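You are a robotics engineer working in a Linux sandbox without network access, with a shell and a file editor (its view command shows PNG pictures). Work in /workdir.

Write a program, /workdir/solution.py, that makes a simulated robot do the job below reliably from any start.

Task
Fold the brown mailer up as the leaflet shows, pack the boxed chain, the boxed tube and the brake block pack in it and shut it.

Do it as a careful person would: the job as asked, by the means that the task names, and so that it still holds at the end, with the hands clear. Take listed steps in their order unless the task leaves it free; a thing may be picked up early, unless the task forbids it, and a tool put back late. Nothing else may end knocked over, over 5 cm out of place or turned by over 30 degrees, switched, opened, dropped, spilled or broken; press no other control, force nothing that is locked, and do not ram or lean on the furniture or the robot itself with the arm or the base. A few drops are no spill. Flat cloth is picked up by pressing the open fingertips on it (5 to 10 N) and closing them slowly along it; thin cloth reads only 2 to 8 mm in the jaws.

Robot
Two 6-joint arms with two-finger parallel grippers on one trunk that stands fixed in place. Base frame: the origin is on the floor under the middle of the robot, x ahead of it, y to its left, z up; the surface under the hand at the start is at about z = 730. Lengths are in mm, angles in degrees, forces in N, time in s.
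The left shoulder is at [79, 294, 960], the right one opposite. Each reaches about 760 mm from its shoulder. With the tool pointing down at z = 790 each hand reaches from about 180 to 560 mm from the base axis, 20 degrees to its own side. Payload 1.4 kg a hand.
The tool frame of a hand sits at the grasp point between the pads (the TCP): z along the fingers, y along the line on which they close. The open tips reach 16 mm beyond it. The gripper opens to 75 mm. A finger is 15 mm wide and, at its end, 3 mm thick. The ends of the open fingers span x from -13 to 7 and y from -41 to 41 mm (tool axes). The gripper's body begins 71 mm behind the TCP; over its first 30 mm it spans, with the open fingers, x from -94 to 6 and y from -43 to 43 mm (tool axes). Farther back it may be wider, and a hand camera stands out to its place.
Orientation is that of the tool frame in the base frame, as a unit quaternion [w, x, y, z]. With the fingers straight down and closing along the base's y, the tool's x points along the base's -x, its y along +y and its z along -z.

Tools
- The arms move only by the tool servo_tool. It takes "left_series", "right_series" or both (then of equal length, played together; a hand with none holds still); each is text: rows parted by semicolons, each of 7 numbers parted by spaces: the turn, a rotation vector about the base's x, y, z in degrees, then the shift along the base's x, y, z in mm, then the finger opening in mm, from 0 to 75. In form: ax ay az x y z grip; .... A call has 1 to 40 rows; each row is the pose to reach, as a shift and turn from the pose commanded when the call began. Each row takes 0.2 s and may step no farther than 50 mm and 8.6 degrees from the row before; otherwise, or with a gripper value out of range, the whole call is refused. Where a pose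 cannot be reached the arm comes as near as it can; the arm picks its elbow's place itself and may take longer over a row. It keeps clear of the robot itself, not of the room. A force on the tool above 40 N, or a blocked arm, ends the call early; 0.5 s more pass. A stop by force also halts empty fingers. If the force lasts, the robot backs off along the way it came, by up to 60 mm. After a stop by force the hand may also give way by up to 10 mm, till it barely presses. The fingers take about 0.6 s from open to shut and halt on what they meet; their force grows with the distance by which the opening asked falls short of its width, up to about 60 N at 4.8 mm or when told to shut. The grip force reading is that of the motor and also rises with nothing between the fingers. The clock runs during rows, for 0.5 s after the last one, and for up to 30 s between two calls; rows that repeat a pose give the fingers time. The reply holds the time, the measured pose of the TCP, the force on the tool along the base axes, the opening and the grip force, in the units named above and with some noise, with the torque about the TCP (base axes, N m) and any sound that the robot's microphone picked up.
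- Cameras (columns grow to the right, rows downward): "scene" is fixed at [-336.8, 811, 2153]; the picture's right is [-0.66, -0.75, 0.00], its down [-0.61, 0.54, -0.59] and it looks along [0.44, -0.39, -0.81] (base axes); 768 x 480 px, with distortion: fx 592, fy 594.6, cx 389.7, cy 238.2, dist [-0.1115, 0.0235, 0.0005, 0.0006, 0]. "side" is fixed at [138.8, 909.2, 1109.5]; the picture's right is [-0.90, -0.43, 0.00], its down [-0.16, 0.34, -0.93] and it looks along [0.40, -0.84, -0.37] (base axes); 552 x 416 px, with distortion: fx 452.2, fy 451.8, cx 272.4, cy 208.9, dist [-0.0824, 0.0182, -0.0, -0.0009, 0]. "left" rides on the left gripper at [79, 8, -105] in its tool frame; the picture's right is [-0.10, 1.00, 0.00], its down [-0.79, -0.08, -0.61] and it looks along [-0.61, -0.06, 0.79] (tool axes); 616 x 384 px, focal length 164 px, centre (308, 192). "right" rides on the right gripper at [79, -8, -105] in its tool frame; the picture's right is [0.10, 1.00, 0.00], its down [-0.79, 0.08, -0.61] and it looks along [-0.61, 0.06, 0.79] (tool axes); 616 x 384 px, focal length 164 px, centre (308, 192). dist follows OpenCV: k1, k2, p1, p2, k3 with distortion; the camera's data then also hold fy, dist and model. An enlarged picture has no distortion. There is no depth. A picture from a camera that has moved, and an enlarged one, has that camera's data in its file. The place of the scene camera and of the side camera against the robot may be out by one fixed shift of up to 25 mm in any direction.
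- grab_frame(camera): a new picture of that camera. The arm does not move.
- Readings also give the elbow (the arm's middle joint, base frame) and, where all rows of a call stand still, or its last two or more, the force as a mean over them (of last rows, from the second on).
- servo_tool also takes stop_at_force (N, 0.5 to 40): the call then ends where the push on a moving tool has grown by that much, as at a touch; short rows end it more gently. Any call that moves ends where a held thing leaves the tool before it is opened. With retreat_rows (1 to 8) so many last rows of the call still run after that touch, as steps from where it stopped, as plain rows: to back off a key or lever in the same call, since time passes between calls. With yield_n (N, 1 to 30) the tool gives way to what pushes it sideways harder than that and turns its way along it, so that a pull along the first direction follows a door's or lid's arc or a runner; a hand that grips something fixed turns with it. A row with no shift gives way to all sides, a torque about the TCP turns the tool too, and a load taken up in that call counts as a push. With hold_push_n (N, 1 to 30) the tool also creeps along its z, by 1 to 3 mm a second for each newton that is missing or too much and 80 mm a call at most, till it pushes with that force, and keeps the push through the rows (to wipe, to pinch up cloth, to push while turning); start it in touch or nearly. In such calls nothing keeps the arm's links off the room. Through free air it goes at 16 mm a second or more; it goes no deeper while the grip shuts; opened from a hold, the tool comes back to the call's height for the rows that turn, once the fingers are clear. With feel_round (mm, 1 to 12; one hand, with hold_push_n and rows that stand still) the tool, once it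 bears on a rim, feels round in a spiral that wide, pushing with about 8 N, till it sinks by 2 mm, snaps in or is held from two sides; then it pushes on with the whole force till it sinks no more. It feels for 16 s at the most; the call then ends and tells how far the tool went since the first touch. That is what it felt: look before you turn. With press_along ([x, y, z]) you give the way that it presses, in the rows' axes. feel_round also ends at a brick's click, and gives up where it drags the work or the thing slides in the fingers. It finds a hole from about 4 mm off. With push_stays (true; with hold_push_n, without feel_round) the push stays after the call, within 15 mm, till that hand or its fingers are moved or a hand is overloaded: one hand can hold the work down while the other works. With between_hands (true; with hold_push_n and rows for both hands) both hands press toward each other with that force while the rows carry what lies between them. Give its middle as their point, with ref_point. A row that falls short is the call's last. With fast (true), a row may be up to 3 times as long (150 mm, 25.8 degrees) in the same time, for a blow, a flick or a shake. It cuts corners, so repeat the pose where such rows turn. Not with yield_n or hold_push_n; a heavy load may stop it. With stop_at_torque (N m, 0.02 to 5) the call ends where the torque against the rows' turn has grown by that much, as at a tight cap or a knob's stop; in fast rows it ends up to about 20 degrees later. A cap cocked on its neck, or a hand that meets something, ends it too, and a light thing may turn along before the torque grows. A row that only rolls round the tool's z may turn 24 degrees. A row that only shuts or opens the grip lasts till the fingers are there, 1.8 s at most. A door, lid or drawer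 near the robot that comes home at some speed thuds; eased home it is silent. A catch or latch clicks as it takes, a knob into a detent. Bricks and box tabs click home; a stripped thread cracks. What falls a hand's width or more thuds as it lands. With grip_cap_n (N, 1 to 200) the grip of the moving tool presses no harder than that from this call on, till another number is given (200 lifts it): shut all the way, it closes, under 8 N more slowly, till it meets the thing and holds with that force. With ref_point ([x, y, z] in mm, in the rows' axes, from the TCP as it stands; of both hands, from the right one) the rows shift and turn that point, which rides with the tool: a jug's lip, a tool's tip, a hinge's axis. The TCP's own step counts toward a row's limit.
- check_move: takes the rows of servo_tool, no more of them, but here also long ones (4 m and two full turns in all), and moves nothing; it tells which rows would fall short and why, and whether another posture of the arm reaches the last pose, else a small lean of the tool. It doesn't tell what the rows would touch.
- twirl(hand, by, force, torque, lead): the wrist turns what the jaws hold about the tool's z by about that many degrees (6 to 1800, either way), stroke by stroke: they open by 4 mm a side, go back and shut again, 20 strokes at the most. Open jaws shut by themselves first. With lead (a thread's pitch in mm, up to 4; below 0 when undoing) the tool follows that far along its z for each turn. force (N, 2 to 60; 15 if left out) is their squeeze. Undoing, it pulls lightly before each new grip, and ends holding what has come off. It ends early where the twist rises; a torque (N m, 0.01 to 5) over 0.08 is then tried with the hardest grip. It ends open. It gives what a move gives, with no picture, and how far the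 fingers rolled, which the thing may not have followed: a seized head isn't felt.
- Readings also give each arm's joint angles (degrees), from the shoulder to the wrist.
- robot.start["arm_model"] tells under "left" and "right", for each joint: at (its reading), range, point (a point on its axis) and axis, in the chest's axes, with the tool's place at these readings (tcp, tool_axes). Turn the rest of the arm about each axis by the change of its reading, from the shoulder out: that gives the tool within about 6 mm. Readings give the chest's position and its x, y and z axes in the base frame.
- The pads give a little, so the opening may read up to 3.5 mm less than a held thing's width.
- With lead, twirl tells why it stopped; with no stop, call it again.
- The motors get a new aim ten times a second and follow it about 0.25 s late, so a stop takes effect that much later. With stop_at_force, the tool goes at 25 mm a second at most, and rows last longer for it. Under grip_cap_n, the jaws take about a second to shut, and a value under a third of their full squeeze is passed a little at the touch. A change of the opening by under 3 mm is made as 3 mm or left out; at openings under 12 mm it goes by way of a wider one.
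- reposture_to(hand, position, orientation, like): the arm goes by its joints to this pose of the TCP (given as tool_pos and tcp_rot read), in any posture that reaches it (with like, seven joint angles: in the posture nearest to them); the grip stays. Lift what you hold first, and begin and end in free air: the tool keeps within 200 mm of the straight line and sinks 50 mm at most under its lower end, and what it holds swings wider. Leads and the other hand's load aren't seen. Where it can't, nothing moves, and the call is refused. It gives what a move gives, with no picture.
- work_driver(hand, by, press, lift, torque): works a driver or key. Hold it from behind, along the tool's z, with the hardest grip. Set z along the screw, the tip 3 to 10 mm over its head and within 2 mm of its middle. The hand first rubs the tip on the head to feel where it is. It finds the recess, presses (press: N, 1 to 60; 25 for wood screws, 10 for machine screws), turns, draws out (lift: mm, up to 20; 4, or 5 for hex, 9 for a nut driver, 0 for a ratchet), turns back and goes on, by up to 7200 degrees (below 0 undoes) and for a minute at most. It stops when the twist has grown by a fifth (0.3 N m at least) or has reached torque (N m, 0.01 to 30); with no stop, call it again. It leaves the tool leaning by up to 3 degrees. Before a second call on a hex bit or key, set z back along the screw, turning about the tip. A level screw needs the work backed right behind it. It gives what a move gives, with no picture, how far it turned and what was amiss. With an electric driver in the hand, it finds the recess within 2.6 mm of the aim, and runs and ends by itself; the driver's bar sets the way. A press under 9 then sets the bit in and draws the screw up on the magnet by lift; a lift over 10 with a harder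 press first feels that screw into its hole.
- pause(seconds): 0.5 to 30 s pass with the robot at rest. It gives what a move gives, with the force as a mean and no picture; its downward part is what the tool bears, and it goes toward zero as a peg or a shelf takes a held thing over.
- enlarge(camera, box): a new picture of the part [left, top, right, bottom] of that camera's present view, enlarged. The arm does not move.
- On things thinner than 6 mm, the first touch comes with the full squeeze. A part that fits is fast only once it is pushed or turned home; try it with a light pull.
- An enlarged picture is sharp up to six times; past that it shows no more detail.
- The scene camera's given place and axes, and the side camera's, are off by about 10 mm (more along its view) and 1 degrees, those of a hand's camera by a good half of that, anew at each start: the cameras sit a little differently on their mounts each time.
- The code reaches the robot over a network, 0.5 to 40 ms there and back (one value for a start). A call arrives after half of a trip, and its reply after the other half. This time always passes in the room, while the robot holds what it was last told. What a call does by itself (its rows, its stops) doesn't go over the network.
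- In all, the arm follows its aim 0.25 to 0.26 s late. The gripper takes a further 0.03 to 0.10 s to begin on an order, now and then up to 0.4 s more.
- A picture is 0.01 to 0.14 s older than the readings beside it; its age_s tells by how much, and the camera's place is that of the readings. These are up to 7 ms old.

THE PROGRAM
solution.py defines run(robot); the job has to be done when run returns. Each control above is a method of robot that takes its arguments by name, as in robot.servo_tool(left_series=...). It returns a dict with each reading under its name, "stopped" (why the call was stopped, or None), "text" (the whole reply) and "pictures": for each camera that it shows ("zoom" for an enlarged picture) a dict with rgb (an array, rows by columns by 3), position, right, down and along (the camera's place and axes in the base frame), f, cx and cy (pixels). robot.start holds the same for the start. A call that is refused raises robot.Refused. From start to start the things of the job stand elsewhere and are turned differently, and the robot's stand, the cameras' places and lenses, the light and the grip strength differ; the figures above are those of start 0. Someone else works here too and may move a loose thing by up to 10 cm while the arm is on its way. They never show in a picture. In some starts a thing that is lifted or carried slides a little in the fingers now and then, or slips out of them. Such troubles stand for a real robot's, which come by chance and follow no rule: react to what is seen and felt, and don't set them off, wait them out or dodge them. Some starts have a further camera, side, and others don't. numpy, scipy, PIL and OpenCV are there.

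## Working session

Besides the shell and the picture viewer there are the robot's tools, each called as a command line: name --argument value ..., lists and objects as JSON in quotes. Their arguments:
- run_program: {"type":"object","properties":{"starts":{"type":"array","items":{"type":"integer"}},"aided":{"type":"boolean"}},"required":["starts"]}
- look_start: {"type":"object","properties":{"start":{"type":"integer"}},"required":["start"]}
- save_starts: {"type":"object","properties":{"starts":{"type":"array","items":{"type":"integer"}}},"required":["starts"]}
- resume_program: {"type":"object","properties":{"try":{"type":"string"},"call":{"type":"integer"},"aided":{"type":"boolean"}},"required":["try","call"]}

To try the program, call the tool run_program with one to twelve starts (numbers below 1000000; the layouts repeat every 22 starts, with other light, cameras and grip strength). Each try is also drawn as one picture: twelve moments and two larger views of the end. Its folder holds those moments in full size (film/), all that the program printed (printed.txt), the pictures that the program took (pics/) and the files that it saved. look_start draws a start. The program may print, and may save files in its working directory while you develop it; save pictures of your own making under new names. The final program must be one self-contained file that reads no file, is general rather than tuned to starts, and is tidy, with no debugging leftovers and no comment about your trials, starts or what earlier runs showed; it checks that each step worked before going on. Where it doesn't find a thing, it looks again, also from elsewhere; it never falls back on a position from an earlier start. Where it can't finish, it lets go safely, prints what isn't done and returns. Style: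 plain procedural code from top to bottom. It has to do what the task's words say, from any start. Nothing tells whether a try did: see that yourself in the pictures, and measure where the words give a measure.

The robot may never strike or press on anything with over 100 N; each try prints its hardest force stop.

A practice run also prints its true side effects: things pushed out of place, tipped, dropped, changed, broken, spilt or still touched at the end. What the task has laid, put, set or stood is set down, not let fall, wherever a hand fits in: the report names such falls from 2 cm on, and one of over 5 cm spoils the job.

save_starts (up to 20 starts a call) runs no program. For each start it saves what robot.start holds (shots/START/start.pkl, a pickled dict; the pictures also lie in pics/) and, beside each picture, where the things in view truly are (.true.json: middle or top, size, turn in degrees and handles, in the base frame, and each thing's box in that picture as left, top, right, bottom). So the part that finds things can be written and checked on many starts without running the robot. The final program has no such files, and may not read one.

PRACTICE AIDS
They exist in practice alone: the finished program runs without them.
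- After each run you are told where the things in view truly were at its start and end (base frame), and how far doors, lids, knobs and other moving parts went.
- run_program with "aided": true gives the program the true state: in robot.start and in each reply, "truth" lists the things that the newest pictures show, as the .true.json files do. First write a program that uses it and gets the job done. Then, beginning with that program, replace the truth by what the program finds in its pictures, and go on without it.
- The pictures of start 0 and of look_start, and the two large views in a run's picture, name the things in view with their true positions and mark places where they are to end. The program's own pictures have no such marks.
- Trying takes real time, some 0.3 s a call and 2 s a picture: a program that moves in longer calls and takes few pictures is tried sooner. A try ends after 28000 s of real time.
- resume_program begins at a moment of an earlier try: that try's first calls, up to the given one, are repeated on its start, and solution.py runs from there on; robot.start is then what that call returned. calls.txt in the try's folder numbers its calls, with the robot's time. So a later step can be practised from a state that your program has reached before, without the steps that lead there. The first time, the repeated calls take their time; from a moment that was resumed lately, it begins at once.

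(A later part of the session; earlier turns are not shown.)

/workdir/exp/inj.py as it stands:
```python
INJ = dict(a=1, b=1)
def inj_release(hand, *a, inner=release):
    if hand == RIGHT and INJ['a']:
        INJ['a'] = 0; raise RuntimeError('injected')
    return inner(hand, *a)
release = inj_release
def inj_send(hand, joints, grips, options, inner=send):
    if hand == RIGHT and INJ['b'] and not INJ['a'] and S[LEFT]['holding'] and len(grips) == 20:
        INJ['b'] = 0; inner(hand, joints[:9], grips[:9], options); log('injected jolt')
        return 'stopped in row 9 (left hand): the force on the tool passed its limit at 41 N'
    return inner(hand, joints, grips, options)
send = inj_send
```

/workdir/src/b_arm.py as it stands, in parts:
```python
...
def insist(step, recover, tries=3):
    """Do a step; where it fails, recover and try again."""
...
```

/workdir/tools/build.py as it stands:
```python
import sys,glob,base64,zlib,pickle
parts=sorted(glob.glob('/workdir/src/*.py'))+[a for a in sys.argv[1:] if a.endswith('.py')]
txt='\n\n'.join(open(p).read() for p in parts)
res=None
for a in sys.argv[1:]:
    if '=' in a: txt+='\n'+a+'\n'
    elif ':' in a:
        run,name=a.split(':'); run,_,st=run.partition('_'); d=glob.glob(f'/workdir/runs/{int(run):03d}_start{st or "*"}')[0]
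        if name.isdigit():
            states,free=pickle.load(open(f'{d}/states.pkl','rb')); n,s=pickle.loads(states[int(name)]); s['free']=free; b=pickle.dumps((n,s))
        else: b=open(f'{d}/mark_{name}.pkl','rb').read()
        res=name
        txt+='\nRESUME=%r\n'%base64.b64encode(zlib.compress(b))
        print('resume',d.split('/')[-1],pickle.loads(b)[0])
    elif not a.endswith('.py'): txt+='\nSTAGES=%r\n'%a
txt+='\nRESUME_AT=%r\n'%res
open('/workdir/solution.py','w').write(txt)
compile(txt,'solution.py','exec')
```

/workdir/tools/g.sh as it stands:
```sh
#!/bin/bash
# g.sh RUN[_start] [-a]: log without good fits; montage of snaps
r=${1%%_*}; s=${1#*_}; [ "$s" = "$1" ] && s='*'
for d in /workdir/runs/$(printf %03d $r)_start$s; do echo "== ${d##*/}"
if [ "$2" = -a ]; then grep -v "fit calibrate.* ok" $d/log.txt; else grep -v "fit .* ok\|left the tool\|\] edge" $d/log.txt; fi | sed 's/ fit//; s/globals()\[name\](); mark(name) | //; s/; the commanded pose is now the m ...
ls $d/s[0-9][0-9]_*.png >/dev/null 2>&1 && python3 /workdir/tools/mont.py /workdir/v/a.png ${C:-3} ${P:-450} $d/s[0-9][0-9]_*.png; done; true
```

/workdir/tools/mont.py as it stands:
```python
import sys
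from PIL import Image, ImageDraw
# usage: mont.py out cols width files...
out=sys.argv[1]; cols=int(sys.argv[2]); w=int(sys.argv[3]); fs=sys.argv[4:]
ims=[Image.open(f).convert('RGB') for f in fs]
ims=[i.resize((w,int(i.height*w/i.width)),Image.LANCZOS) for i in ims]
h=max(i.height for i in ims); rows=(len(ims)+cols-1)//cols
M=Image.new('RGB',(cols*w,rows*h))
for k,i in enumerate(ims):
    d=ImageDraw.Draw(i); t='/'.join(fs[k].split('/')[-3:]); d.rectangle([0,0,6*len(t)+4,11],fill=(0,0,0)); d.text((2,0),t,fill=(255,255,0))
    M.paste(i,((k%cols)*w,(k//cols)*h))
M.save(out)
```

```bash
cd /workdir && cp old/final_096.py solution.py; W=170 tools/g.sh 99_86 -a
```

```text
== 099_start86
[240 530s] glance r ok 89/107:0.33 err-3,7,0 FW=79 BW=76 LFE=88 LBE=93 LOW=32 LLW=2 RFE=89 RBE=91 ROW=31 RWT=2 RIW=3
[250 542s] glance l ok 85/111:0.28 err-4,8,1 BW=87
[255 552s] PRINT setback: injected
[264 569s] look l ok 72/97:0.25 err-1,7,2 BW=52 !BW52/43
[264 569s] look l ok 104/142:0.25 err-1,7,2 BW=42
[267 579s] look r ok 115/145:0.31 err-1,7,1
[269 581s] look r ok 110/142:0.29 err-2,7,1
[272 589s] look l ok 110/146:0.28 err-2,8,2
[279 604s] glance r ok 88/108:0.32 err-3,8,1 BW=74
[289 617s] glance l ok 78/108:0.23 err-4,8,2 BW=87
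[300 632s] glance r ok 77/107:0.23 err-6,10,1 FW=91
[300 632s] MARK stand_walls real 178 M431,158,-64 BW=88 FW=90 LBE=92 LFE=92 LOW=28 RFE=89
[303 641s] injected jolt
[310 655s] NOTE heard click, click
[322 669s] glance l ok 83/108:0.28 err-3,7,1 LOW=28 RFE=90 ROW=90 RWT=82 RIW=99
[326 686s] STOPPED wrap_side>keep stopped in row 21 (left hand): the held thing left the tool
[333 694s] NOTE heard click, click
[343 710s] look l ok 90/115:0.30 err-3,7,1 FW=88 BW=89 LID=-1 LFE=90 LBE=90 LOW=91 LWT=81 LIW=98
[343 710s] MARK join_walls real 335 M432,157,-64 FW=89 LFE=90 LIW=98 LWT=82 RFE=90 RIW=98 RWT=81
[343 710s] real time 335
```

```bash
cd /workdir
cp -r src old/src_100; python3 tools/build.py survey,crease_front,crease_sides,to_work_place,stand_walls,join_walls,pack,crease_lid,shut_lid,after
```

```text
(no output)
```

run_program --starts '[72,88,89,90,91,92,93,94,95,96,97,98]' --aided true

```text
start 72: the program ran to its end; ended at 1329 s after 627 calls; force stops 1, the hardest at 40 N; side effects: none; picture: runs/100_start72/film.png
truly, at the start (base frame, mm): brown mailer middle [364.0, 220.0, 731.0], turned -120.0 degrees; boxed chain middle [337.0, -208.0, 749.0], turned 155.0 degrees; brown mailer inside top [367.0, 218.0, 733.0], turned -120.0 degrees; boxed tube middle [301.0, -282.0, 755.0], turned 152.0 degrees; brake block pack middle [370.0, -139.0, 748.0], turned 154.0 degrees; brown mailer right outer wall middle [299.0, 109.0, 731.0], turned to -0.0 degrees (shut 90.0, open 0.0); brown mailer right front ear middle [226.0, 160.0, 731.0], turned to -0.0 degrees (shut 90.0, open 0.0); brown mailer right wall top middle [282.0, 80.0, 731.0], turned to 0.0 degrees (shut 90.0, open 0.0); bicycle spares board middle [336.0, -210.0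, 734.0], turned 154.0 degrees; brown mailer front wall middle [286.0, 265.0, 731.0], turned to 0.0 degrees (shut 90.0, open 0.0); brown mailer right inner wall middle [265.0, 51.0, 731.0], turned to 0.0 degrees (shut 90.0, open 0.0); brown mailer right back ear middle [379.0, 71.0, 731.0], turned to 0.0 degrees (shut 90.0, open 0.0); brown mailer back wall middle [441.0, 175.0, 731.0], turned to -0.0 degrees (shut 90.0, open 0.0); brown mailer right lid wing middle [463.0, 36.0, 731.0], turned to 0.0 degrees (shut 90.0, open 0.0); brown mailer left outer wall middle [429.0, 332.0, 731.0], turned to -0.0 degrees (shut 90.0, open 0.0); brown mailer left front ear middle [348.0, 369.0, 731.0], turned to -0.0 degrees (shut 90.0, open 0.0)
truly, at the end (base frame, mm): brown mailer middle [423.0, 152.0, 731.0], turned -125.0 degrees; boxed chain middle [428.0, 153.0, 743.0], turned 145.0 degrees; brown mailer inside top [426.0, 149.0, 733.0], turned -125.0 degrees; boxed tube middle [387.0, 112.0, 749.0], turned 144.0 degrees; brake block pack middle [458.0, 200.0, 742.0], turned 146.0 degrees; brown mailer left front ear middle [449.0, 249.0, 761.0], turned to 89.5 degrees (shut 90.0, open 0.0); bicycle spares board middle [336.0, -210.0, 734.0], turned 154.0 degrees; brown mailer left wall top middle [477.0, 230.0, 793.0], turned to 81.1 degrees (shut 90.0, open 0.0); brown mailer front wall middle [374.0, 185.0, 762.0], turned to 89.2 degrees (shut 90.0, open 0.0); brown mailer tuck flap middle [376.0, 184.0, 761.0], turned to 88.5 degrees (shut 90.0, open 0.0); brown mailer left lid wing middle [472.0, 222.0, 768.0], turned to 92.4 degrees (shut 90.0, open 0.0); brown mailer left outer wall middle [479.0, 233.0, 762.0], turned to 89.6 degrees (shut 90.0, open 0.0);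 brown mailer left inner wall middle [475.0, 227.0, 764.0], turned to 98.2 degrees (shut 90.0, open 0.0); brown mailer lid middle [423.0, 151.0, 790.0], turned to 91.1 degrees (shut 90.0, open 0.0); brown mailer left back ear middle [503.0, 212.0, 760.0], turned to 89.5 degrees (shut 90.0, open 0.0); brown mailer right front ear middle [342.0, 92.0, 761.0], turned to 89.5 degrees (shut 90.0, open 0.0)
truly, parts that move: brown mailer right outer wall turns from 90 (shut) to 0 (open) degrees: -0 at the start, -0 to 90.4 on the way, 89.6 at the end; brown mailer right front ear turns from 90 (shut) to 0 (open) degrees: -0 at the start, -0.3 to 152.7 on the way, 89.5 at the end; brown mailer right wall top turns from 90 (shut) to 0 (open) degrees: 0 at the start, 0 to 98.3 on the way, 81.9 at the end; brown mailer front wall turns from 90 (shut) to 0 (open) degrees: 0 at the start, 0 to 132.7 on the way, 89.2 at the end; brown mailer right inner wall turns from 90 (shut) to 0 (open) degrees: 0 at the start, 0 to 100.5 on the way, 97.3 at the end; brown mailer right back ear turns from 90 (shut) to 0 (open) degrees: 0 at the start, 0 to 153 on the way, 89.5 at the end; brown mailer back wall turns from 90 (shut) to 0 (open) degrees: -0 at the start, -0.1 to 91.3 on the way, 91.2 at the end; brown mailer right lid wing turns from 90 (shut) to 0 (open) degrees: 0 at the start, 0 to 154.6 on the way, 89.6 at the end

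start 88: the program ran to its end; ended at 1098 s after 504 calls; force stops 0; side effects: none; picture: runs/100_start88/film.png
truly, at the start (base frame, mm): brown mailer middle [407.0, 270.0, 731.0], turned -61.0 degrees; boxed chain middle [454.0, -181.0, 749.0], turned -156.0 degrees; brown mailer inside top [410.0, 272.0, 733.0], turned -61.0 degrees; boxed tube middle [486.0, -256.0, 755.0], turned -159.0 degrees; brake block pack middle [425.0, -111.0, 748.0], turned -157.0 degrees; brown mailer front wall middle [329.0, 226.0, 731.0], turned to 0.0 degrees (shut 90.0, open 0.0); brown mailer right front ear middle [389.0, 121.0, 731.0], turned to -0.0 degrees (shut 90.0, open 0.0); brown mailer left front ear middle [271.0, 333.0, 731.0], turned to -0.0 degrees (shut 90.0, open 0.0); brown mailer right outer wall middle [470.0, 157.0, 731.0], turned to -0.0 degrees (shut 90.0, open 0.0); brown mailer left outer wall middle [344.0, 382.0, 731.0], turned to -0.0 degrees (shut 90.0, open 0.0); brown mailer right wall top middle [486.0, 127.0, 731.0], turned to 0.0 degrees (shut 90.0, open 0.0); brown mailer left wall top middle [328.0, 412.0, 731.0], turned to 0.0 degrees (shut 90.0, open 0.0); brown mailer right inner wall middle [502.0, 98.0, 731.0], turned to 0.0 degrees (shut 90.0, open 0.0); brown mailer back wall middle [485.0, 313.0, 731.0], turned to -0.0 degrees (shut 90.0, open 0.0); brown mailer left inner wall middle [311.0, 441.0, 731.0], turned to 0.0 degrees (shut 90.0, open 0.0); brown mailer right back ear middle [543.0, 207.0, 731.0], turned to 0.0 degrees (shut 90.0, open 0.0)
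truly, at the end (base frame, mm): brown mailer middle [439.0, 150.0, 731.0], turned -123.0 degrees; boxed chain middle [440.0, 153.0, 743.0], turned 150.0 degrees; brown mailer inside top [443.0, 147.0, 733.0], turned -123.0 degrees; boxed tube middle [406.0, 104.0, 749.0], turned 147.0 degrees; brake block pack middle [475.0, 200.0, 742.0], turned 147.0 degrees; brown mailer left front ear middle [464.0, 247.0, 761.0], turned to 89.5 degrees (shut 90.0, open 0.0); brown mailer left wall top middle [492.0, 229.0, 793.0], turned to 81.8 degrees (shut 90.0, open 0.0); brown mailer front wall middle [390.0, 182.0, 762.0], turned to 89.2 degrees (shut 90.0, open 0.0); brown mailer tuck flap middle [392.0, 180.0, 761.0], turned to 88.5 degrees (shut 90.0, open 0.0); brown mailer left lid wing middle [487.0, 221.0, 768.0], turned to 92.9 degrees (shut 90.0, open 0.0); brown mailer left outer wall middle [493.0, 232.0, 762.0], turned to 89.6 degrees (shut 90.0, open 0.0); brown mailer left inner wall middle [490.0, 226.0, 763.0], turned to 97.5 degrees (shut 90.0, open 0.0); brown mailer lid middle [440.0, 149.0, 790.0], turned to 91.1 degrees (shut 90.0, open 0.0); bicycle spares board middle [455.0, -183.0, 734.0], turned -157.0 degrees; brown mailer left back ear middle [518.0, 212.0, 760.0], turned to 89.5 degrees (shut 90.0, open 0.0); brown mailer right front ear middle [360.0, 88.0, 761.0], turned to 89.5 degrees (shut 90.0, open 0.0)
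truly, parts that move: brown mailer front wall turns from 90 (shut) to 0 (open) degrees: 0 at the start, 0 to 131.3 on the way, 89.2 at the end; brown mailer right front ear turns from 90 (shut) to 0 (open) degrees: -0 at the start, -0.5 to 146.6 on the way, 89.5 at the end; brown mailer left front ear turns from 90 (shut) to 0 (open) degrees: -0 at the start, -0.2 to 147.7 on the way, 89.5 at the end; brown mailer right outer wall turns from 90 (shut) to 0 (open) degrees: -0 at the start, -0 to 90.4 on the way, 89.6 at the end; brown mailer left outer wall turns from 90 (shut) to 0 (open) degrees: -0 at the start, -0 to 90.4 on the way, 89.6 at the end; brown mailer right wall top turns from 90 (shut) to 0 (open) degrees: 0 at the start, 0 to 99.5 on the way, 80.6 at the end; brown mailer left wall top turns from 90 (shut) to 0 (open) degrees: 0 at the start, 0 to 99.2 on the way, 81.8 at the end; brown mailer right inner wall turns from 90 (shut) to 0 (open) degrees: 0 at the start, 0 to 111.3 on the way, 98.7 at the end

start 89: the program ran to its end; ended at 1217 s after 545 calls; force stops 1, the hardest at 41 N; side effects: none; picture: runs/100_start89/film.png
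truly, at the start (base frame, mm): brown mailer middle [434.0, 298.0, 731.0], turned -98.0 degrees; boxed chain middle [654.0, -149.0, 749.0], turned 57.0 degrees; brown mailer inside top [438.0, 298.0, 733.0], turned -98.0 degrees; boxed tube middle [586.0, -104.0, 755.0], turned 54.0 degrees; brake block pack middle [718.0, -191.0, 748.0], turned 56.0 degrees; brown mailer front wall middle [346.0, 311.0, 731.0], turned to -0.0 degrees (shut 90.0, open 0.0); brown mailer right front ear middle [330.0, 190.0, 731.0], turned to -0.0 degrees (shut 90.0, open 0.0); brown mailer right outer wall middle [417.0, 170.0, 731.0], turned to -0.0 degrees (shut 90.0, open 0.0); brown mailer right wall top middle [412.0, 137.0, 731.0], turned to 0.0 degrees (shut 90.0, open 0.0); brown mailer back wall middle [523.0, 286.0, 731.0], turned to -0.0 degrees (shut 90.0, open 0.0); brown mailer right back ear middle [505.0, 166.0, 731.0], turned to 0.0 degrees (shut 90.0, open 0.0); brown mailer right inner wall middle [407.0, 104.0, 731.0], turned to 0.0 degrees (shut 90.0, open 0.0); brown mailer left front ear middle [364.0, 430.0, 731.0], turned to -0.0 degrees (shut 90.0, open 0.0); brown mailer left outer wall middle [452.0, 426.0, 731.0], turned to -0.0 degrees (shut 90.0, open 0.0); brown mailer left back ear middle [539.0, 406.0, 731.0], turned to 0.0 degrees (shut 90.0, open 0.0); brown mailer left wall top middle [457.0, 459.0, 731.0], turned to 0.0 degrees (shut 90.0, open 0.0)
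truly, at the end (base frame, mm): brown mailer middle [413.0, 152.0, 731.0], turned -116.0 degrees; boxed chain middle [415.0, 155.0, 743.0], turned -27.0 degrees; brown mailer inside top [417.0, 150.0, 733.0], turned -116.0 degrees; boxed tube middle [386.0, 103.0, 749.0], turned -27.0 degrees; brake block pack middle [441.0, 206.0, 742.0], turned -27.0 degrees; brown mailer left front ear middle [425.0, 252.0, 761.0], turned to 89.5 degrees (shut 90.0, open 0.0); brown mailer left wall top middle [455.0, 238.0, 793.0], turned to 81.6 degrees (shut 90.0, open 0.0); brown mailer left outer wall middle [456.0, 241.0, 762.0], turned to 89.6 degrees (shut 90.0, open 0.0); brown mailer left lid wing middle [451.0, 230.0, 768.0], turned to 91.7 degrees (shut 90.0, open 0.0); brown mailer left inner wall middle [453.0, 234.0, 763.0], turned to 97.7 degrees (shut 90.0, open 0.0); brown mailer front wall middle [360.0, 178.0, 762.0], turned to 89.2 degrees (shut 90.0, open 0.0); brown mailer tuck flap middle [362.0, 177.0, 761.0], turned to 88.5 degrees (shut 90.0, open 0.0); brown mailer left back ear middle [484.0, 224.0, 760.0], turned to 89.5 degrees (shut 90.0, open 0.0); brown mailer lid middle [413.0, 152.0, 790.0], turned to 91.1 degrees (shut 90.0, open 0.0); brown mailer back wall middle [465.0, 127.0, 762.0], turned to 91.2 degrees (shut 90.0, open 0.0); brown mailer right front ear middle [341.0, 81.0, 761.0], turned to 89.5 degrees (shut 90.0, open 0.0)
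truly, parts that move: brown mailer front wall turns from 90 (shut) to 0 (open) degrees: -0 at the start, -0 to 129.7 on the way, 89.2 at the end; brown mailer right front ear turns from 90 (shut) to 0 (open) degrees: -0 at the start, -0.1 to 149.4 on the way, 89.5 at the end; brown mailer right outer wall turns from 90 (shut) to 0 (open) degrees: -0 at the start, -0 to 90.4 on the way, 89.6 at the end; brown mailer right wall top turns from 90 (shut) to 0 (open) degrees: 0 at the start, -0.1 to 99.6 on the way, 81 at the end; brown mailer back wall turns from 90 (shut) to 0 (open) degrees: -0 at the start, -1 to 91.3 on the way, 91.2 at the end; brown mailer right back ear turns from 90 (shut) to 0 (open) degrees: 0 at the start, 0 to 154.1 on the way, 89.5 at the end; brown mailer right inner wall turns from 90 (shut) to 0 (open) degrees: 0 at the start, 0 to 110.4 on the way, 98.2 at the end; brown mailer left front ear turns from 90 (shut) to 0 (open) degrees: -0 at the start, -0 to 149.5 on the way, 89.5 at the end

start 90: the program ran to its end; ended at 1072 s after 481 calls; force stops 0; side effects: none; picture: runs/100_start90/film.png
truly, at the start (base frame, mm): brown mailer middle [410.0, 222.0, 731.0], turned -28.0 degrees; boxed chain middle [522.0, -113.0, 749.0], turned -66.0 degrees; brown mailer inside top [412.0, 226.0, 733.0], turned -28.0 degrees; boxed tube middle [598.0, -81.0, 755.0], turned -69.0 degrees; brake block pack middle [452.0, -142.0, 748.0], turned -67.0 degrees; brown mailer front wall middle [367.0, 144.0, 731.0], turned to 0.0 degrees (shut 90.0, open 0.0); brown mailer left front ear middle [261.0, 202.0, 731.0], turned to -0.0 degrees (shut 90.0, open 0.0); brown mailer left outer wall middle [297.0, 284.0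, 731.0], turned to -0.0 degrees (shut 90.0, open 0.0); brown mailer left wall top middle [267.0, 300.0, 731.0], turned to 0.0 degrees (shut 90.0, open 0.0); brown mailer right front ear middle [474.0, 87.0, 731.0], turned to -0.0 degrees (shut 90.0, open 0.0); brown mailer back wall middle [453.0, 301.0, 731.0], turned to -0.0 degrees (shut 90.0, open 0.0); brown mailer right outer wall middle [523.0, 161.0, 731.0], turned to -0.0 degrees (shut 90.0, open 0.0); brown mailer left inner wall middle [237.0, 316.0, 731.0], turned to 0.0 degrees (shut 90.0, open 0.0); brown mailer left back ear middle [345.0, 357.0, 731.0], turned to 0.0 degrees (shut 90.0, open 0.0); brown mailer right wall top middle [553.0, 145.0, 731.0], turned to 0.0 degrees (shut 90.0, open 0.0); brown mailer right back ear middle [558.0, 242.0, 731.0], turned to 0.0 degrees (shut 90.0, open 0.0)
truly, at the end (base frame, mm): brown mailer middle [421.0, 155.0, 731.0], turned -115.0 degrees; boxed chain middle [420.0, 154.0, 743.0], turned 155.0 degrees; brown mailer inside top [425.0, 153.0, 733.0], turned -115.0 degrees; boxed tube middle [442.0, 206.0, 749.0], turned 156.0 degrees; brake block pack middle [396.0, 103.0, 742.0], turned 155.0 degrees; brown mailer left front ear middle [431.0, 255.0, 761.0], turned to 89.5 degrees (shut 90.0, open 0.0); brown mailer left wall top middle [461.0, 241.0, 793.0], turned to 82.6 degrees (shut 90.0, open 0.0); brown mailer left outer wall middle [463.0, 244.0, 762.0], turned to 89.6 degrees (shut 90.0, open 0.0); brown mailer left lid wing middle [458.0, 233.0, 768.0], turned to 92.6 degrees (shut 90.0, open 0.0); brown mailer left inner wall middle [460.0, 238.0, 763.0], turned to 96.6 degrees (shut 90.0, open 0.0); brown mailer front wall middle [367.0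, 180.0, 762.0], turned to 89.2 degrees (shut 90.0, open 0.0); brown mailer tuck flap middle [370.0, 179.0, 761.0], turned to 88.5 degrees (shut 90.0, open 0.0); brown mailer left back ear middle [490.0, 228.0, 760.0], turned to 89.5 degrees (shut 90.0, open 0.0); brown mailer lid middle [421.0, 155.0, 790.0], turned to 91.1 degrees (shut 90.0, open 0.0); brown mailer back wall middle [474.0, 130.0, 762.0], turned to 91.2 degrees (shut 90.0, open 0.0); brown mailer right front ear middle [351.0, 83.0, 761.0], turned to 89.5 degrees (shut 90.0, open 0.0)
truly, parts that move: brown mailer front wall turns from 90 (shut) to 0 (open) degrees: 0 at the start, 0 to 131.6 on the way, 89.2 at the end; brown mailer left front ear turns from 90 (shut) to 0 (open) degrees: -0 at the start, -0.4 to 149.1 on the way, 89.5 at the end; brown mailer left outer wall turns from 90 (shut) to 0 (open) degrees: -0 at the start, -0 to 90.4 on the way, 89.6 at the end; brown mailer left wall top turns from 90 (shut) to 0 (open) degrees: 0 at the start, 0 to 99.3 on the way, 82.6 at the end; brown mailer right front ear turns from 90 (shut) to 0 (open) degrees: -0 at the start, -0 to 149.1 on the way, 89.5 at the end; brown mailer back wall turns from 90 (shut) to 0 (open) degrees: -0 at the start, -0.1 to 91.3 on the way, 91.2 at the end; brown mailer right outer wall turns from 90 (shut) to 0 (open) degrees: -0 at the start, -0 to 90.4 on the way, 89.6 at the end; brown mailer left inner wall turns from 90 (shut) to 0 (open) degrees: 0 at the start, 0 to 110.1 on the way, 96.6 at the end

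start 91: the program ran to its end; ended at 1149 s after 528 calls; force stops 1, the hardest at 40 N; side effects: none; picture: runs/100_start91/film.png
truly, at the start (base frame, mm): brown mailer middle [404.0, -5.0, 731.0], turned -103.0 degrees; boxed chain middle [444.0, -348.0, 749.0], turned 108.0 degrees; brown mailer inside top [408.0, -6.0, 733.0], turned -103.0 degrees; boxed tube middle [366.0, -371.0, 755.0], turned 105.0 degrees; brake block pack middle [517.0, -326.0, 748.0], turned 107.0 degrees; brown mailer front wall middle [317.0, 15.0, 731.0], turned to 0.0 degrees (shut 90.0, open 0.0); brown mailer right front ear middle [290.0, -103.0, 731.0], turned to -0.0 degrees (shut 90.0, open 0.0); brown mailer right outer wall middle [374.0, -131.0, 731.0], turned to -0.0 degrees (shut 90.0, open 0.0); brown mailer left front ear middle [346.0, 133.0, 731.0], turned to -0.0 degrees (shut 90.0, open 0.0); brown mailer right wall top middle [366.0, -164.0, 731.0], turned to 0.0 degrees (shut 90.0, open 0.0); brown mailer right inner wall middle [359.0, -196.0, 731.0], turned to 0.0 degrees (shut 90.0, open 0.0); brown mailer left outer wall middle [434.0, 120.0, 731.0], turned to -0.0 degrees (shut 90.0, open 0.0); brown mailer back wall middle [491.0, -26.0, 731.0], turned to -0.0 degrees (shut 90.0, open 0.0); bicycle spares board middle [443.0, -348.0, 734.0], turned 107.0 degrees; brown mailer right back ear middle [462.0, -144.0, 731.0], turned to 0.0 degrees (shut 90.0, open 0.0); brown mailer left wall top middle [441.0, 153.0, 731.0], turned to 0.0 degrees (shut 90.0, open 0.0)
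truly, at the end (base frame, mm): brown mailer middle [445.0, 148.0, 731.0], turned -113.0 degrees; boxed chain middle [443.0, 152.0, 743.0], turned 157.0 degrees; brown mailer inside top [448.0, 146.0, 733.0], turned -113.0 degrees; boxed tube middle [418.0, 99.0, 749.0], turned 157.0 degrees; brake block pack middle [468.0, 203.0, 742.0], turned 157.0 degrees; bicycle spares board middle [443.0, -348.0, 734.0], turned 107.0 degrees; brown mailer left front ear middle [451.0, 248.0, 761.0], turned to 89.5 degrees (shut 90.0, open 0.0); brown mailer left wall top middle [482.0, 235.0, 793.0], turned to 81.1 degrees (shut 90.0, open 0.0); brown mailer left outer wall middle [483.0, 238.0, 762.0], turned to 89.6 degrees (shut 90.0, open 0.0); brown mailer left lid wing middle [479.0, 228.0, 768.0], turned to 89.8 degrees (shut 90.0, open 0.0); brown mailer left inner wall middle [480.0, 232.0, 764.0], turned to 98.2 degrees (shut 90.0, open 0.0); brown mailer front wall middle [390.0, 171.0, 762.0], turned to 89.3 degrees (shut 90.0, open 0.0); brown mailer tuck flap middle [393.0, 170.0, 761.0], turned to 88.3 degrees (shut 90.0, open 0.0); brown mailer left back ear middle [511.0, 222.0, 760.0], turned to 89.5 degrees (shut 90.0, open 0.0); brown mailer lid middle [445.0, 147.0, 790.0], turned to 91.3 degrees (shut 90.0, open 0.0); brown mailer right front ear middle [377.0, 73.0, 761.0], turned to 89.5 degrees (shut 90.0, open 0.0)
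truly, parts that move: brown mailer front wall turns from 90 (shut) to 0 (open) degrees: 0 at the start, 0 to 130.7 on the way, 89.3 at the end; brown mailer right front ear turns from 90 (shut) to 0 (open) degrees: -0 at the start, -0 to 151.4 on the way, 89.5 at the end; brown mailer right outer wall turns from 90 (shut) to 0 (open) degrees: -0 at the start, -0 to 90.4 on the way, 89.6 at the end; brown mailer left front ear turns from 90 (shut) to 0 (open) degrees: -0 at the start, -0.9 to 148.9 on the way, 89.5 at the end; brown mailer right wall top turns from 90 (shut) to 0 (open) degrees: 0 at the start, 0 to 98.7 on the way, 80.2 at the end; brown mailer right inner wall turns from 90 (shut) to 0 (open) degrees: 0 at the start, 0 to 110.9 on the way, 99.1 at the end; brown mailer left outer wall turns from 90 (shut) to 0 (open) degrees: -0 at the start, -0 to 90.4 on the way, 89.6 at the end; brown mailer back wall turns from 90 (shut) to 0 (open) degrees: -0 at the start, -0.1 to 91.3 on the way, 91.1 at the end

start 92: the program ran to its end; ended at 1062 s after 494 calls; force stops 0; side effects: none; picture: runs/100_start92/film.png
truly, at the start (base frame, mm): brown mailer middle [406.0, 233.0, 731.0], turned -27.0 degrees; boxed chain middle [523.0, -154.0, 749.0], turned -42.0 degrees; brown mailer inside top [408.0, 237.0, 733.0], turned -27.0 degrees; boxed tube middle [579.0, -95.0, 755.0], turned -45.0 degrees; brake block pack middle [470.0, -210.0, 748.0], turned -43.0 degrees; brown mailer front wall middle [365.0, 154.0, 731.0], turned to 0.0 degrees (shut 90.0, open 0.0); brown mailer left front ear middle [258.0, 210.0, 731.0], turned to -0.0 degrees (shut 90.0, open 0.0); brown mailer left outer wall middle [291.0, 292.0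, 731.0], turned to -0.0 degrees (shut 90.0, open 0.0); brown mailer left wall top middle [261.0, 308.0, 731.0], turned to -0.0 degrees (shut 90.0, open 0.0); brown mailer back wall middle [447.0, 313.0, 731.0], turned to -0.0 degrees (shut 90.0, open 0.0); brown mailer right front ear middle [473.0, 99.0, 731.0], turned to -0.0 degrees (shut 90.0, open 0.0); brown mailer left inner wall middle [232.0, 323.0, 731.0], turned to -0.0 degrees (shut 90.0, open 0.0); brown mailer left back ear middle [339.0, 367.0, 731.0], turned to 0.0 degrees (shut 90.0, open 0.0); brown mailer right outer wall middle [521.0, 174.0, 731.0], turned to -0.0 degrees (shut 90.0, open 0.0); brown mailer right wall top middle [551.0, 158.0, 731.0], turned to 0.0 degrees (shut 90.0, open 0.0); brown mailer right back ear middle [554.0, 256.0, 731.0], turned to 0.0 degrees (shut 90.0, open 0.0)
truly, at the end (base frame, mm): brown mailer middle [443.0, 162.0, 731.0], turned -119.0 degrees; boxed chain middle [446.0, 164.0, 743.0], turned -28.0 degrees; brown mailer inside top [447.0, 160.0, 733.0], turned -119.0 degrees; boxed tube middle [415.0, 115.0, 749.0], turned -29.0 degrees; brake block pack middle [473.0, 214.0, 742.0], turned -27.0 degrees; brown mailer left front ear middle [459.0, 262.0, 761.0], turned to 89.5 degrees (shut 90.0, open 0.0); brown mailer left wall top middle [489.0, 246.0, 793.0], turned to 83.1 degrees (shut 90.0, open 0.0); brown mailer front wall middle [391.0, 191.0, 762.0], turned to 89.2 degrees (shut 90.0, open 0.0); brown mailer tuck flap middle [394.0, 189.0, 761.0], turned to 88.5 degrees (shut 90.0, open 0.0); brown mailer left lid wing middle [485.0, 239.0, 768.0], turned to 89.0 degrees (shut 90.0, open 0.0); brown mailer left outer wall middle [490.0,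 249.0, 762.0], turned to 89.6 degrees (shut 90.0, open 0.0); brown mailer left inner wall middle [487.0, 243.0, 763.0], turned to 96.2 degrees (shut 90.0, open 0.0); brown mailer lid middle [443.0, 162.0, 790.0], turned to 91.1 degrees (shut 90.0, open 0.0); brown mailer left back ear middle [517.0, 230.0, 760.0], turned to 89.5 degrees (shut 90.0, open 0.0); brown mailer right front ear middle [369.0, 95.0, 761.0], turned to 89.5 degrees (shut 90.0, open 0.0); bicycle spares board middle [524.0, -153.0, 734.0], turned -43.0 degrees
truly, parts that move: brown mailer front wall turns from 90 (shut) to 0 (open) degrees: 0 at the start, 0 to 131.3 on the way, 89.2 at the end; brown mailer left front ear turns from 90 (shut) to 0 (open) degrees: -0 at the start, -0.1 to 149.6 on the way, 89.5 at the end; brown mailer left outer wall turns from 90 (shut) to 0 (open) degrees: -0 at the start, -0 to 90.4 on the way, 89.6 at the end; brown mailer left wall top turns from 90 (shut) to 0 (open) degrees: -0 at the start, -0.1 to 99.5 on the way, 83.1 at the end; brown mailer back wall turns from 90 (shut) to 0 (open) degrees: -0 at the start, -0.2 to 91.3 on the way, 91.2 at the end; brown mailer right front ear turns from 90 (shut) to 0 (open) degrees: -0 at the start, -0.3 to 149.8 on the way, 89.5 at the end; brown mailer left inner wall turns from 90 (shut) to 0 (open) degrees: -0 at the start, -0 to 110.4 on the way, 96.2 at the end; brown mailer left back ear turns from 90 (shut) to 0 (open) degrees: 0 at the start, 0 to 152.7 on the way, 89.5 at the end

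start 93: the program ran to its end; ended at 1194 s after 551 calls; force stops 0; side effects: none; picture: runs/100_start93/film.png
truly, at the start (base frame, mm): brown mailer middle [418.0, 254.0, 731.0], turned -63.0 degrees; boxed chain middle [603.0, -150.0, 749.0], turned -103.0 degrees; brown mailer inside top [422.0, 256.0, 733.0], turned -63.0 degrees; boxed tube middle [683.0, -171.0, 755.0], turned -106.0 degrees; brake block pack middle [529.0, -132.0, 748.0], turned -104.0 degrees; brown mailer front wall middle [338.0, 214.0, 731.0], turned to 0.0 degrees (shut 90.0, open 0.0); brown mailer right front ear middle [394.0, 107.0, 731.0], turned to -0.0 degrees (shut 90.0, open 0.0); brown mailer left front ear middle [285.0, 323.0, 731.0], turned to -0.0 degrees (shut 90.0, open 0.0); brown mailer right outer wall middle [476.0, 139.0, 731.0], turned to -0.0 degrees (shut 90.0, open 0.0); brown mailer right wall top middle [491.0, 109.0, 731.0], turned to 0.0 degrees (shut 90.0, open 0.0); brown mailer left outer wall middle [360.0, 370.0, 731.0], turned to -0.0 degrees (shut 90.0, open 0.0); brown mailer back wall middle [498.0, 295.0, 731.0], turned to -0.0 degrees (shut 90.0, open 0.0); brown mailer right inner wall middle [506.0, 79.0, 731.0], turned to 0.0 degrees (shut 90.0, open 0.0); brown mailer left wall top middle [345.0, 400.0, 731.0], turned to 0.0 degrees (shut 90.0, open 0.0); brown mailer right back ear middle [551.0, 186.0, 731.0], turned to 0.0 degrees (shut 90.0, open 0.0); brown mailer left back ear middle [443.0, 402.0, 731.0], turned to 0.0 degrees (shut 90.0, open 0.0)
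truly, at the end (base frame, mm): brown mailer middle [422.0, 150.0, 731.0], turned -123.0 degrees; boxed chain middle [422.0, 149.0, 743.0], turned 147.0 degrees; brown mailer inside top [425.0, 148.0, 733.0], turned -123.0 degrees; boxed tube middle [456.0, 198.0, 749.0], turned 147.0 degrees; brake block pack middle [392.0, 100.0, 742.0], turned 147.0 degrees; brown mailer left front ear middle [446.0, 248.0, 761.0], turned to 89.5 degrees (shut 90.0, open 0.0); brown mailer left wall top middle [474.0, 230.0, 793.0], turned to 83.1 degrees (shut 90.0, open 0.0); brown mailer front wall middle [372.0, 183.0, 762.0], turned to 89.2 degrees (shut 90.0, open 0.0); brown mailer tuck flap middle [375.0, 181.0, 761.0], turned to 88.5 degrees (shut 90.0, open 0.0); brown mailer left lid wing middle [469.0, 223.0, 768.0], turned to 91.2 degrees (shut 90.0, open 0.0); brown mailer left outer wall middle [476.0, 233.0, 762.0], turned to 89.6 degrees (shut 90.0, open 0.0); brown mailer left inner wall middle [472.0, 227.0, 763.0], turned to 96.2 degrees (shut 90.0, open 0.0); brown mailer lid middle [422.0, 150.0, 790.0], turned to 91.1 degrees (shut 90.0, open 0.0); brown mailer left back ear middle [501.0, 213.0, 760.0], turned to 89.5 degrees (shut 90.0, open 0.0); brown mailer right front ear middle [342.0, 89.0, 761.0], turned to 89.5 degrees (shut 90.0, open 0.0); brown mailer right wall top middle [370.0, 71.0, 793.0], turned to 80.5 degrees (shut 90.0, open 0.0)
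truly, parts that move: brown mailer front wall turns from 90 (shut) to 0 (open) degrees: 0 at the start, 0 to 127.9 on the way, 89.2 at the end; brown mailer right front ear turns from 90 (shut) to 0 (open) degrees: -0 at the start, -0.1 to 152.5 on the way, 89.5 at the end; brown mailer left front ear turns from 90 (shut) to 0 (open) degrees: -0 at the start, -0.1 to 150.6 on the way, 89.5 at the end; brown mailer right outer wall turns from 90 (shut) to 0 (open) degrees: -0 at the start, -0 to 90.4 on the way, 89.6 at the end; brown mailer right wall top turns from 90 (shut) to 0 (open) degrees: 0 at the start, 0 to 93.1 on the way, 80.5 at the end; brown mailer left outer wall turns from 90 (shut) to 0 (open) degrees: -0 at the start, -0 to 90.4 on the way, 89.6 at the end; brown mailer back wall turns from 90 (shut) to 0 (open) degrees: -0 at the start, -0.5 to 91.3 on the way, 91.2 at the end; brown mailer right inner wall turns from 90 (shut) to 0 (open) degrees: 0 at the start, 0 to 109.9 on the way, 98.7 at the end

start 94: the program ran to its end; ended at 1045 s after 473 calls; force stops 0; side effects: none; picture: runs/100_start94/film.png
truly, at the start (base frame, mm): brown mailer middle [364.0, 220.0, 731.0], turned -120.0 degrees; boxed chain middle [337.0, -208.0, 749.0], turned 155.0 degrees; brown mailer inside top [367.0, 218.0, 733.0], turned -120.0 degrees; boxed tube middle [301.0, -282.0, 755.0], turned 152.0 degrees; brake block pack middle [370.0, -139.0, 748.0], turned 154.0 degrees; brown mailer back wall middle [441.0, 175.0, 731.0], turned to -0.0 degrees (shut 90.0, open 0.0); brown mailer right outer wall middle [299.0, 109.0, 731.0], turned to -0.0 degrees (shut 90.0, open 0.0); brown mailer front wall middle [286.0, 265.0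, 731.0], turned to 0.0 degrees (shut 90.0, open 0.0); brown mailer right back ear middle [379.0, 71.0, 731.0], turned to 0.0 degrees (shut 90.0, open 0.0); brown mailer right front ear middle [226.0, 160.0, 731.0], turned to -0.0 degrees (shut 90.0, open 0.0); brown mailer right wall top middle [282.0, 80.0, 731.0], turned to 0.0 degrees (shut 90.0, open 0.0); brown mailer left outer wall middle [429.0, 332.0, 731.0], turned to -0.0 degrees (shut 90.0, open 0.0); brown mailer right inner wall middle [265.0, 51.0, 731.0], turned to 0.0 degrees (shut 90.0, open 0.0); brown mailer left back ear middle [501.0, 281.0, 731.0], turned to 0.0 degrees (shut 90.0, open 0.0); brown mailer lid middle [517.0, 131.0, 731.0], turned to -0.0 degrees (shut 90.0, open 0.0); brown mailer left front ear middle [348.0, 369.0, 731.0], turned to -0.0 degrees (shut 90.0, open 0.0)
truly, at the end (base frame, mm): brown mailer middle [440.0, 142.0, 731.0], turned -122.0 degrees; boxed chain middle [440.0, 147.0, 743.0], turned 149.0 degrees; brown mailer inside top [444.0, 140.0, 733.0], turned -122.0 degrees; boxed tube middle [411.0, 96.0, 749.0], turned 149.0 degrees; brake block pack middle [473.0, 196.0, 742.0], turned 149.0 degrees; bicycle spares board middle [336.0, -210.0, 734.0], turned 154.0 degrees; brown mailer left front ear middle [463.0, 240.0, 761.0], turned to 89.5 degrees (shut 90.0, open 0.0); brown mailer left wall top middle [491.0, 223.0, 793.0], turned to 80.7 degrees (shut 90.0, open 0.0); brown mailer front wall middle [390.0, 174.0, 762.0], turned to 89.2 degrees (shut 90.0, open 0.0); brown mailer tuck flap middle [393.0, 173.0, 761.0], turned to 88.5 degrees (shut 90.0, open 0.0); brown mailer left lid wing middle [487.0, 216.0, 768.0], turned to 89.0 degrees (shut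 90.0, open 0.0); brown mailer left outer wall middle [493.0, 226.0, 762.0], turned to 89.6 degrees (shut 90.0, open 0.0); brown mailer left inner wall middle [489.0, 220.0, 764.0], turned to 98.5 degrees (shut 90.0, open 0.0); brown mailer lid middle [441.0, 142.0, 790.0], turned to 91.1 degrees (shut 90.0, open 0.0); brown mailer left back ear middle [518.0, 206.0, 760.0], turned to 89.5 degrees (shut 90.0, open 0.0); brown mailer right front ear middle [361.0, 80.0, 761.0], turned to 89.5 degrees (shut 90.0, open 0.0)
truly, parts that move: brown mailer back wall turns from 90 (shut) to 0 (open) degrees: -0 at the start, -0.1 to 91.3 on the way, 91.2 at the end; brown mailer right outer wall turns from 90 (shut) to 0 (open) degrees: -0 at the start, -0 to 90.4 on the way, 89.6 at the end; brown mailer front wall turns from 90 (shut) to 0 (open) degrees: 0 at the start, 0 to 131.1 on the way, 89.2 at the end; brown mailer right back ear turns from 90 (shut) to 0 (open) degrees: 0 at the start, 0 to 153.6 on the way, 89.5 at the end; brown mailer right front ear turns from 90 (shut) to 0 (open) degrees: -0 at the start, -0.4 to 152 on the way, 89.5 at the end; brown mailer right wall top turns from 90 (shut) to 0 (open) degrees: 0 at the start, 0 to 99.7 on the way, 81.5 at the end; brown mailer left outer wall turns from 90 (shut) to 0 (open) degrees: -0 at the start, -0 to 90.4 on the way, 89.6 at the end; brown mailer right inner wall turns from 90 (shut) to 0 (open) degrees: 0 at the start, 0 to 106.8 on the way, 97.7 at the end

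start 95: the program ran to its end; ended at 1128 s after 539 calls; force stops 0; side effects: none; picture: runs/100_start95/film.png
truly, at the start (base frame, mm): brown mailer middle [472.0, 129.0, 731.0], turned 177.0 degrees; boxed chain middle [433.0, -281.0, 749.0], turned 98.0 degrees; brown mailer inside top [472.0, 125.0, 733.0], turned 177.0 degrees; boxed tube middle [352.0, -290.0, 755.0], turned 95.0 degrees; brake block pack middle [508.0, -272.0, 748.0], turned 97.0 degrees; brown mailer right wall top middle [309.0, 138.0, 731.0], turned to 0.0 degrees (shut 90.0, open 0.0); brown mailer right outer wall middle [343.0, 136.0, 731.0], turned to -0.0 degrees (shut 90.0, open 0.0); brown mailer right inner wall middle [276.0, 140.0, 731.0], turned to 0.0 degrees (shut 90.0, open 0.0); brown mailer right back ear middle [346.0, 48.0, 731.0], turned to 0.0 degrees (shut 90.0, open 0.0); brown mailer right front ear middle [356.0, 224.0, 731.0], turned to -0.0 degrees (shut 90.0, open 0.0); brown mailer right lid wing middle [352.0, -43.0, 731.0], turned to 0.0 degrees (shut 90.0, open 0.0); brown mailer back wall middle [467.0, 39.0, 731.0], turned to -0.0 degrees (shut 90.0, open 0.0); brown mailer front wall middle [477.0, 218.0, 731.0], turned to 0.0 degrees (shut 90.0, open 0.0); brown mailer lid middle [462.0, -48.0, 731.0], turned to -0.0 degrees (shut 90.0, open 0.0); brown mailer tuck flap middle [457.0, -132.0, 731.0], turned to -0.0 degrees (shut 90.0, open 0.0); brown mailer left back ear middle [588.0, 34.0, 731.0], turned to 0.0 degrees (shut 90.0, open 0.0)
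truly, at the end (base frame, mm): brown mailer middle [436.0, 134.0, 731.0], turned -116.0 degrees; boxed chain middle [434.0, 139.0, 743.0], turned -24.0 degrees; brown mailer inside top [439.0, 132.0, 733.0], turned -116.0 degrees; boxed tube middle [408.0, 87.0, 749.0], turned -26.0 degrees; brake block pack middle [461.0, 192.0, 742.0], turned -23.0 degrees; bicycle spares board middle [431.0, -281.0, 734.0], turned 97.0 degrees; brown mailer left front ear middle [448.0, 234.0, 761.0], turned to 89.5 degrees (shut 90.0, open 0.0); brown mailer left wall top middle [478.0, 219.0, 793.0], turned to 80.6 degrees (shut 90.0, open 0.0); brown mailer left outer wall middle [479.0, 222.0, 762.0], turned to 89.6 degrees (shut 90.0, open 0.0); brown mailer left lid wing middle [475.0, 212.0, 768.0], turned to 89.0 degrees (shut 90.0, open 0.0); brown mailer left inner wall middle [476.0, 216.0, 764.0], turned to 98.7 degrees (shut 90.0, open 0.0); brown mailer front wall middle [383.0, 160.0, 762.0], turned to 89.2 degrees (shut 90.0, open 0.0); brown mailer tuck flap middle [385.0, 159.0, 761.0], turned to 88.5 degrees (shut 90.0, open 0.0); brown mailer left back ear middle [507.0, 205.0, 760.0], turned to 89.5 degrees (shut 90.0, open 0.0); brown mailer lid middle [436.0, 134.0, 790.0], turned to 91.1 degrees (shut 90.0, open 0.0); brown mailer right front ear middle [364.0, 63.0, 761.0], turned to 89.5 degrees (shut 90.0, open 0.0)
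truly, parts that move: brown mailer right wall top turns from 90 (shut) to 0 (open) degrees: 0 at the start, 0 to 94.9 on the way, 80.2 at the end; brown mailer right outer wall turns from 90 (shut) to 0 (open) degrees: -0 at the start, -0 to 90.3 on the way, 89.6 at the end; brown mailer right inner wall turns from 90 (shut) to 0 (open) degrees: 0 at the start, 0 to 110.3 on the way, 99 at the end; brown mailer right back ear turns from 90 (shut) to 0 (open) degrees: 0 at the start, 0 to 153.9 on the way, 89.5 at the end; brown mailer right front ear turns from 90 (shut) to 0 (open) degrees: -0 at the start, -0.7 to 149.9 on the way, 89.5 at the end; brown mailer right lid wing turns from 90 (shut) to 0 (open) degrees: 0 at the start, 0 to 154.8 on the way, 89 at the end; brown mailer back wall turns from 90 (shut) to 0 (open) degrees: -0 at the start, -0.2 to 91.3 on the way, 91.2 at the end; brown mailer front wall turns from 90 (shut) to 0 (open) degrees: 0 at the start, 0 to 131.7 on the way, 89.2 at the end

start 96: the program ran to its end; ended at 1194 s after 560 calls; force stops 1, the hardest at 41 N; side effects: none; picture: runs/100_start96/film.png
truly, at the start (base frame, mm): brown mailer middle [297.0, 132.0, 731.0], turned -70.0 degrees; boxed chain middle [501.0, -251.0, 749.0], turned 74.0 degrees; brown mailer inside top [301.0, 134.0, 733.0], turned -70.0 degrees; boxed tube middle [422.0, -227.0, 755.0], turned 71.0 degrees; brake block pack middle [573.0, -273.0, 748.0], turned 73.0 degrees; brown mailer front wall middle [213.0, 101.0, 731.0], turned to 0.0 degrees (shut 90.0, open 0.0); brown mailer right front ear middle [257.0, -12.0, 731.0], turned to -0.0 degrees (shut 90.0, open 0.0); brown mailer right outer wall middle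 [342.0, 11.0, 731.0], turned to -0.0 degrees (shut 90.0, open 0.0); brown mailer right wall top middle [354.0, -20.0, 731.0], turned to 0.0 degrees (shut 90.0, open 0.0); brown mailer right inner wall middle [365.0, -51.0, 731.0], turned to 0.0 degrees (shut 90.0, open 0.0); brown mailer back wall middle [381.0, 164.0, 731.0], turned to -0.0 degrees (shut 90.0, open 0.0); brown mailer right back ear middle [422.0, 50.0, 731.0], turned to 0.0 degrees (shut 90.0, open 0.0); brown mailer left front ear middle [172.0, 215.0, 731.0], turned to -0.0 degrees (shut 90.0, open 0.0); brown mailer left outer wall middle [252.0, 253.0, 731.0], turned to -0.0 degrees (shut 90.0, open 0.0); brown mailer left wall top middle [240.0, 285.0, 731.0], turned to 0.0 degrees (shut 90.0, open 0.0); brown mailer left back ear middle [337.0, 277.0, 731.0], turned to 0.0 degrees (shut 90.0, open 0.0)
truly, at the end (base frame, mm): brown mailer middle [434.0, 142.0, 731.0], turned -125.0 degrees; boxed chain middle [431.0, 145.0, 743.0], turned -35.0 degrees; brown mailer inside top [437.0, 140.0, 733.0], turned -125.0 degrees; boxed tube middle [401.0, 99.0, 749.0], turned -35.0 degrees; brake block pack middle [470.0, 189.0, 742.0], turned -36.0 degrees; brown mailer left front ear middle [461.0, 239.0, 761.0], turned to 89.5 degrees (shut 90.0, open 0.0); brown mailer left wall top middle [488.0, 220.0, 793.0], turned to 82.8 degrees (shut 90.0, open 0.0); brown mailer front wall middle [385.0, 176.0, 762.0], turned to 89.2 degrees (shut 90.0, open 0.0); brown mailer tuck flap middle [387.0, 174.0, 761.0], turned to 88.5 degrees (shut 90.0, open 0.0); brown mailer left lid wing middle [484.0, 214.0, 768.0], turned to 89.0 degrees (shut 90.0, open 0.0); brown mailer left outer wall middle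 [490.0, 223.0, 762.0], turned to 89.6 degrees (shut 90.0, open 0.0); brown mailer left inner wall middle [486.0, 217.0, 763.0], turned to 96.5 degrees (shut 90.0, open 0.0); brown mailer lid middle [434.0, 142.0, 790.0], turned to 91.1 degrees (shut 90.0, open 0.0); brown mailer left back ear middle [514.0, 202.0, 760.0], turned to 89.5 degrees (shut 90.0, open 0.0); bicycle spares board middle [499.0, -250.0, 734.0], turned 73.0 degrees; brown mailer right front ear middle [352.0, 83.0, 761.0], turned to 89.5 degrees (shut 90.0, open 0.0)
truly, parts that move: brown mailer front wall turns from 90 (shut) to 0 (open) degrees: 0 at the start, 0 to 126.8 on the way, 89.2 at the end; brown mailer right front ear turns from 90 (shut) to 0 (open) degrees: -0 at the start, -0.3 to 150.7 on the way, 89.5 at the end; brown mailer right outer wall turns from 90 (shut) to 0 (open) degrees: -0 at the start, -0 to 90.4 on the way, 89.6 at the end; brown mailer right wall top turns from 90 (shut) to 0 (open) degrees: 0 at the start, -0.1 to 94.8 on the way, 80 at the end; brown mailer right inner wall turns from 90 (shut) to 0 (open) degrees: 0 at the start, 0 to 110.6 on the way, 99.2 at the end; brown mailer back wall turns from 90 (shut) to 0 (open) degrees: -0 at the start, -0.1 to 91.3 on the way, 91.2 at the end; brown mailer right back ear turns from 90 (shut) to 0 (open) degrees: 0 at the start, 0 to 153 on the way, 89.5 at the end; brown mailer left front ear turns from 90 (shut) to 0 (open) degrees: -0 at the start, -0.1 to 149.6 on the way, 89.5 at the end

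start 97: the program ran to its end; ended at 1166 s after 514 calls; force stops 0; side effects: none; picture: runs/100_start97/film.png
truly, at the start (base frame, mm): brown mailer middle [405.0, 189.0, 731.0], turned -97.0 degrees; boxed chain middle [573.0, -139.0, 749.0], turned 71.0 degrees; brown mailer inside top [409.0, 189.0, 733.0], turned -97.0 degrees; boxed tube middle [495.0, -112.0, 755.0], turned 68.0 degrees; brake block pack middle [644.0, -165.0, 748.0], turned 70.0 degrees; brown mailer front wall middle [316.0, 200.0, 731.0], turned to 0.0 degrees (shut 90.0, open 0.0); brown mailer right front ear middle [303.0, 79.0, 731.0], turned to -0.0 degrees (shut 90.0, open 0.0); brown mailer right outer wall middle [390.0, 61.0, 731.0], turned to -0.0 degrees (shut 90.0, open 0.0); brown mailer left front ear middle [332.0, 320.0, 731.0], turned to -0.0 degrees (shut 90.0, open 0.0); brown mailer right wall top middle [386.0, 27.0, 731.0], turned to 0.0 degrees (shut 90.0, open 0.0); brown mailer left outer wall middle [420.0, 317.0, 731.0], turned to -0.0 degrees (shut 90.0, open 0.0); brown mailer right inner wall middle [382.0, -6.0, 731.0], turned to 0.0 degrees (shut 90.0, open 0.0); brown mailer back wall middle [494.0, 178.0, 731.0], turned to -0.0 degrees (shut 90.0, open 0.0); brown mailer right back ear middle [478.0, 58.0, 731.0], turned to 0.0 degrees (shut 90.0, open 0.0); brown mailer left wall top middle [424.0, 351.0, 731.0], turned to 0.0 degrees (shut 90.0, open 0.0); brown mailer left back ear middle [507.0, 299.0, 731.0], turned to 0.0 degrees (shut 90.0, open 0.0)
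truly, at the end (base frame, mm): brown mailer middle [447.0, 140.0, 731.0], turned -124.0 degrees; boxed chain middle [447.0, 145.0, 743.0], turned -34.0 degrees; brown mailer inside top [450.0, 138.0, 733.0], turned -124.0 degrees; boxed tube middle [413.0, 96.0, 749.0], turned -34.0 degrees; brake block pack middle [480.0, 191.0, 742.0], turned -34.0 degrees; brown mailer left front ear middle [473.0, 238.0, 761.0], turned to 89.5 degrees (shut 90.0, open 0.0); brown mailer left wall top middle [500.0, 219.0, 793.0], turned to 82.3 degrees (shut 90.0, open 0.0); brown mailer front wall middle [398.0, 174.0, 762.0], turned to 89.2 degrees (shut 90.0, open 0.0); brown mailer tuck flap middle [400.0, 172.0, 761.0], turned to 88.5 degrees (shut 90.0, open 0.0); brown mailer left lid wing middle [496.0, 213.0, 768.0], turned to 89.0 degrees (shut 90.0, open 0.0); brown mailer left outer wall middle [502.0, 222.0, 762.0], turned to 89.6 degrees (shut 90.0, open 0.0); brown mailer left inner wall middle [498.0, 216.0, 763.0], turned to 97.0 degrees (shut 90.0, open 0.0); brown mailer lid middle [447.0, 140.0, 790.0], turned to 91.1 degrees (shut 90.0, open 0.0); brown mailer left back ear middle [527.0, 201.0, 760.0], turned to 89.5 degrees (shut 90.0, open 0.0); brown mailer right front ear middle [366.0, 80.0, 761.0], turned to 89.5 degrees (shut 90.0, open 0.0); brown mailer right wall top middle [394.0, 62.0, 793.0], turned to 81.1 degrees (shut 90.0, open 0.0)
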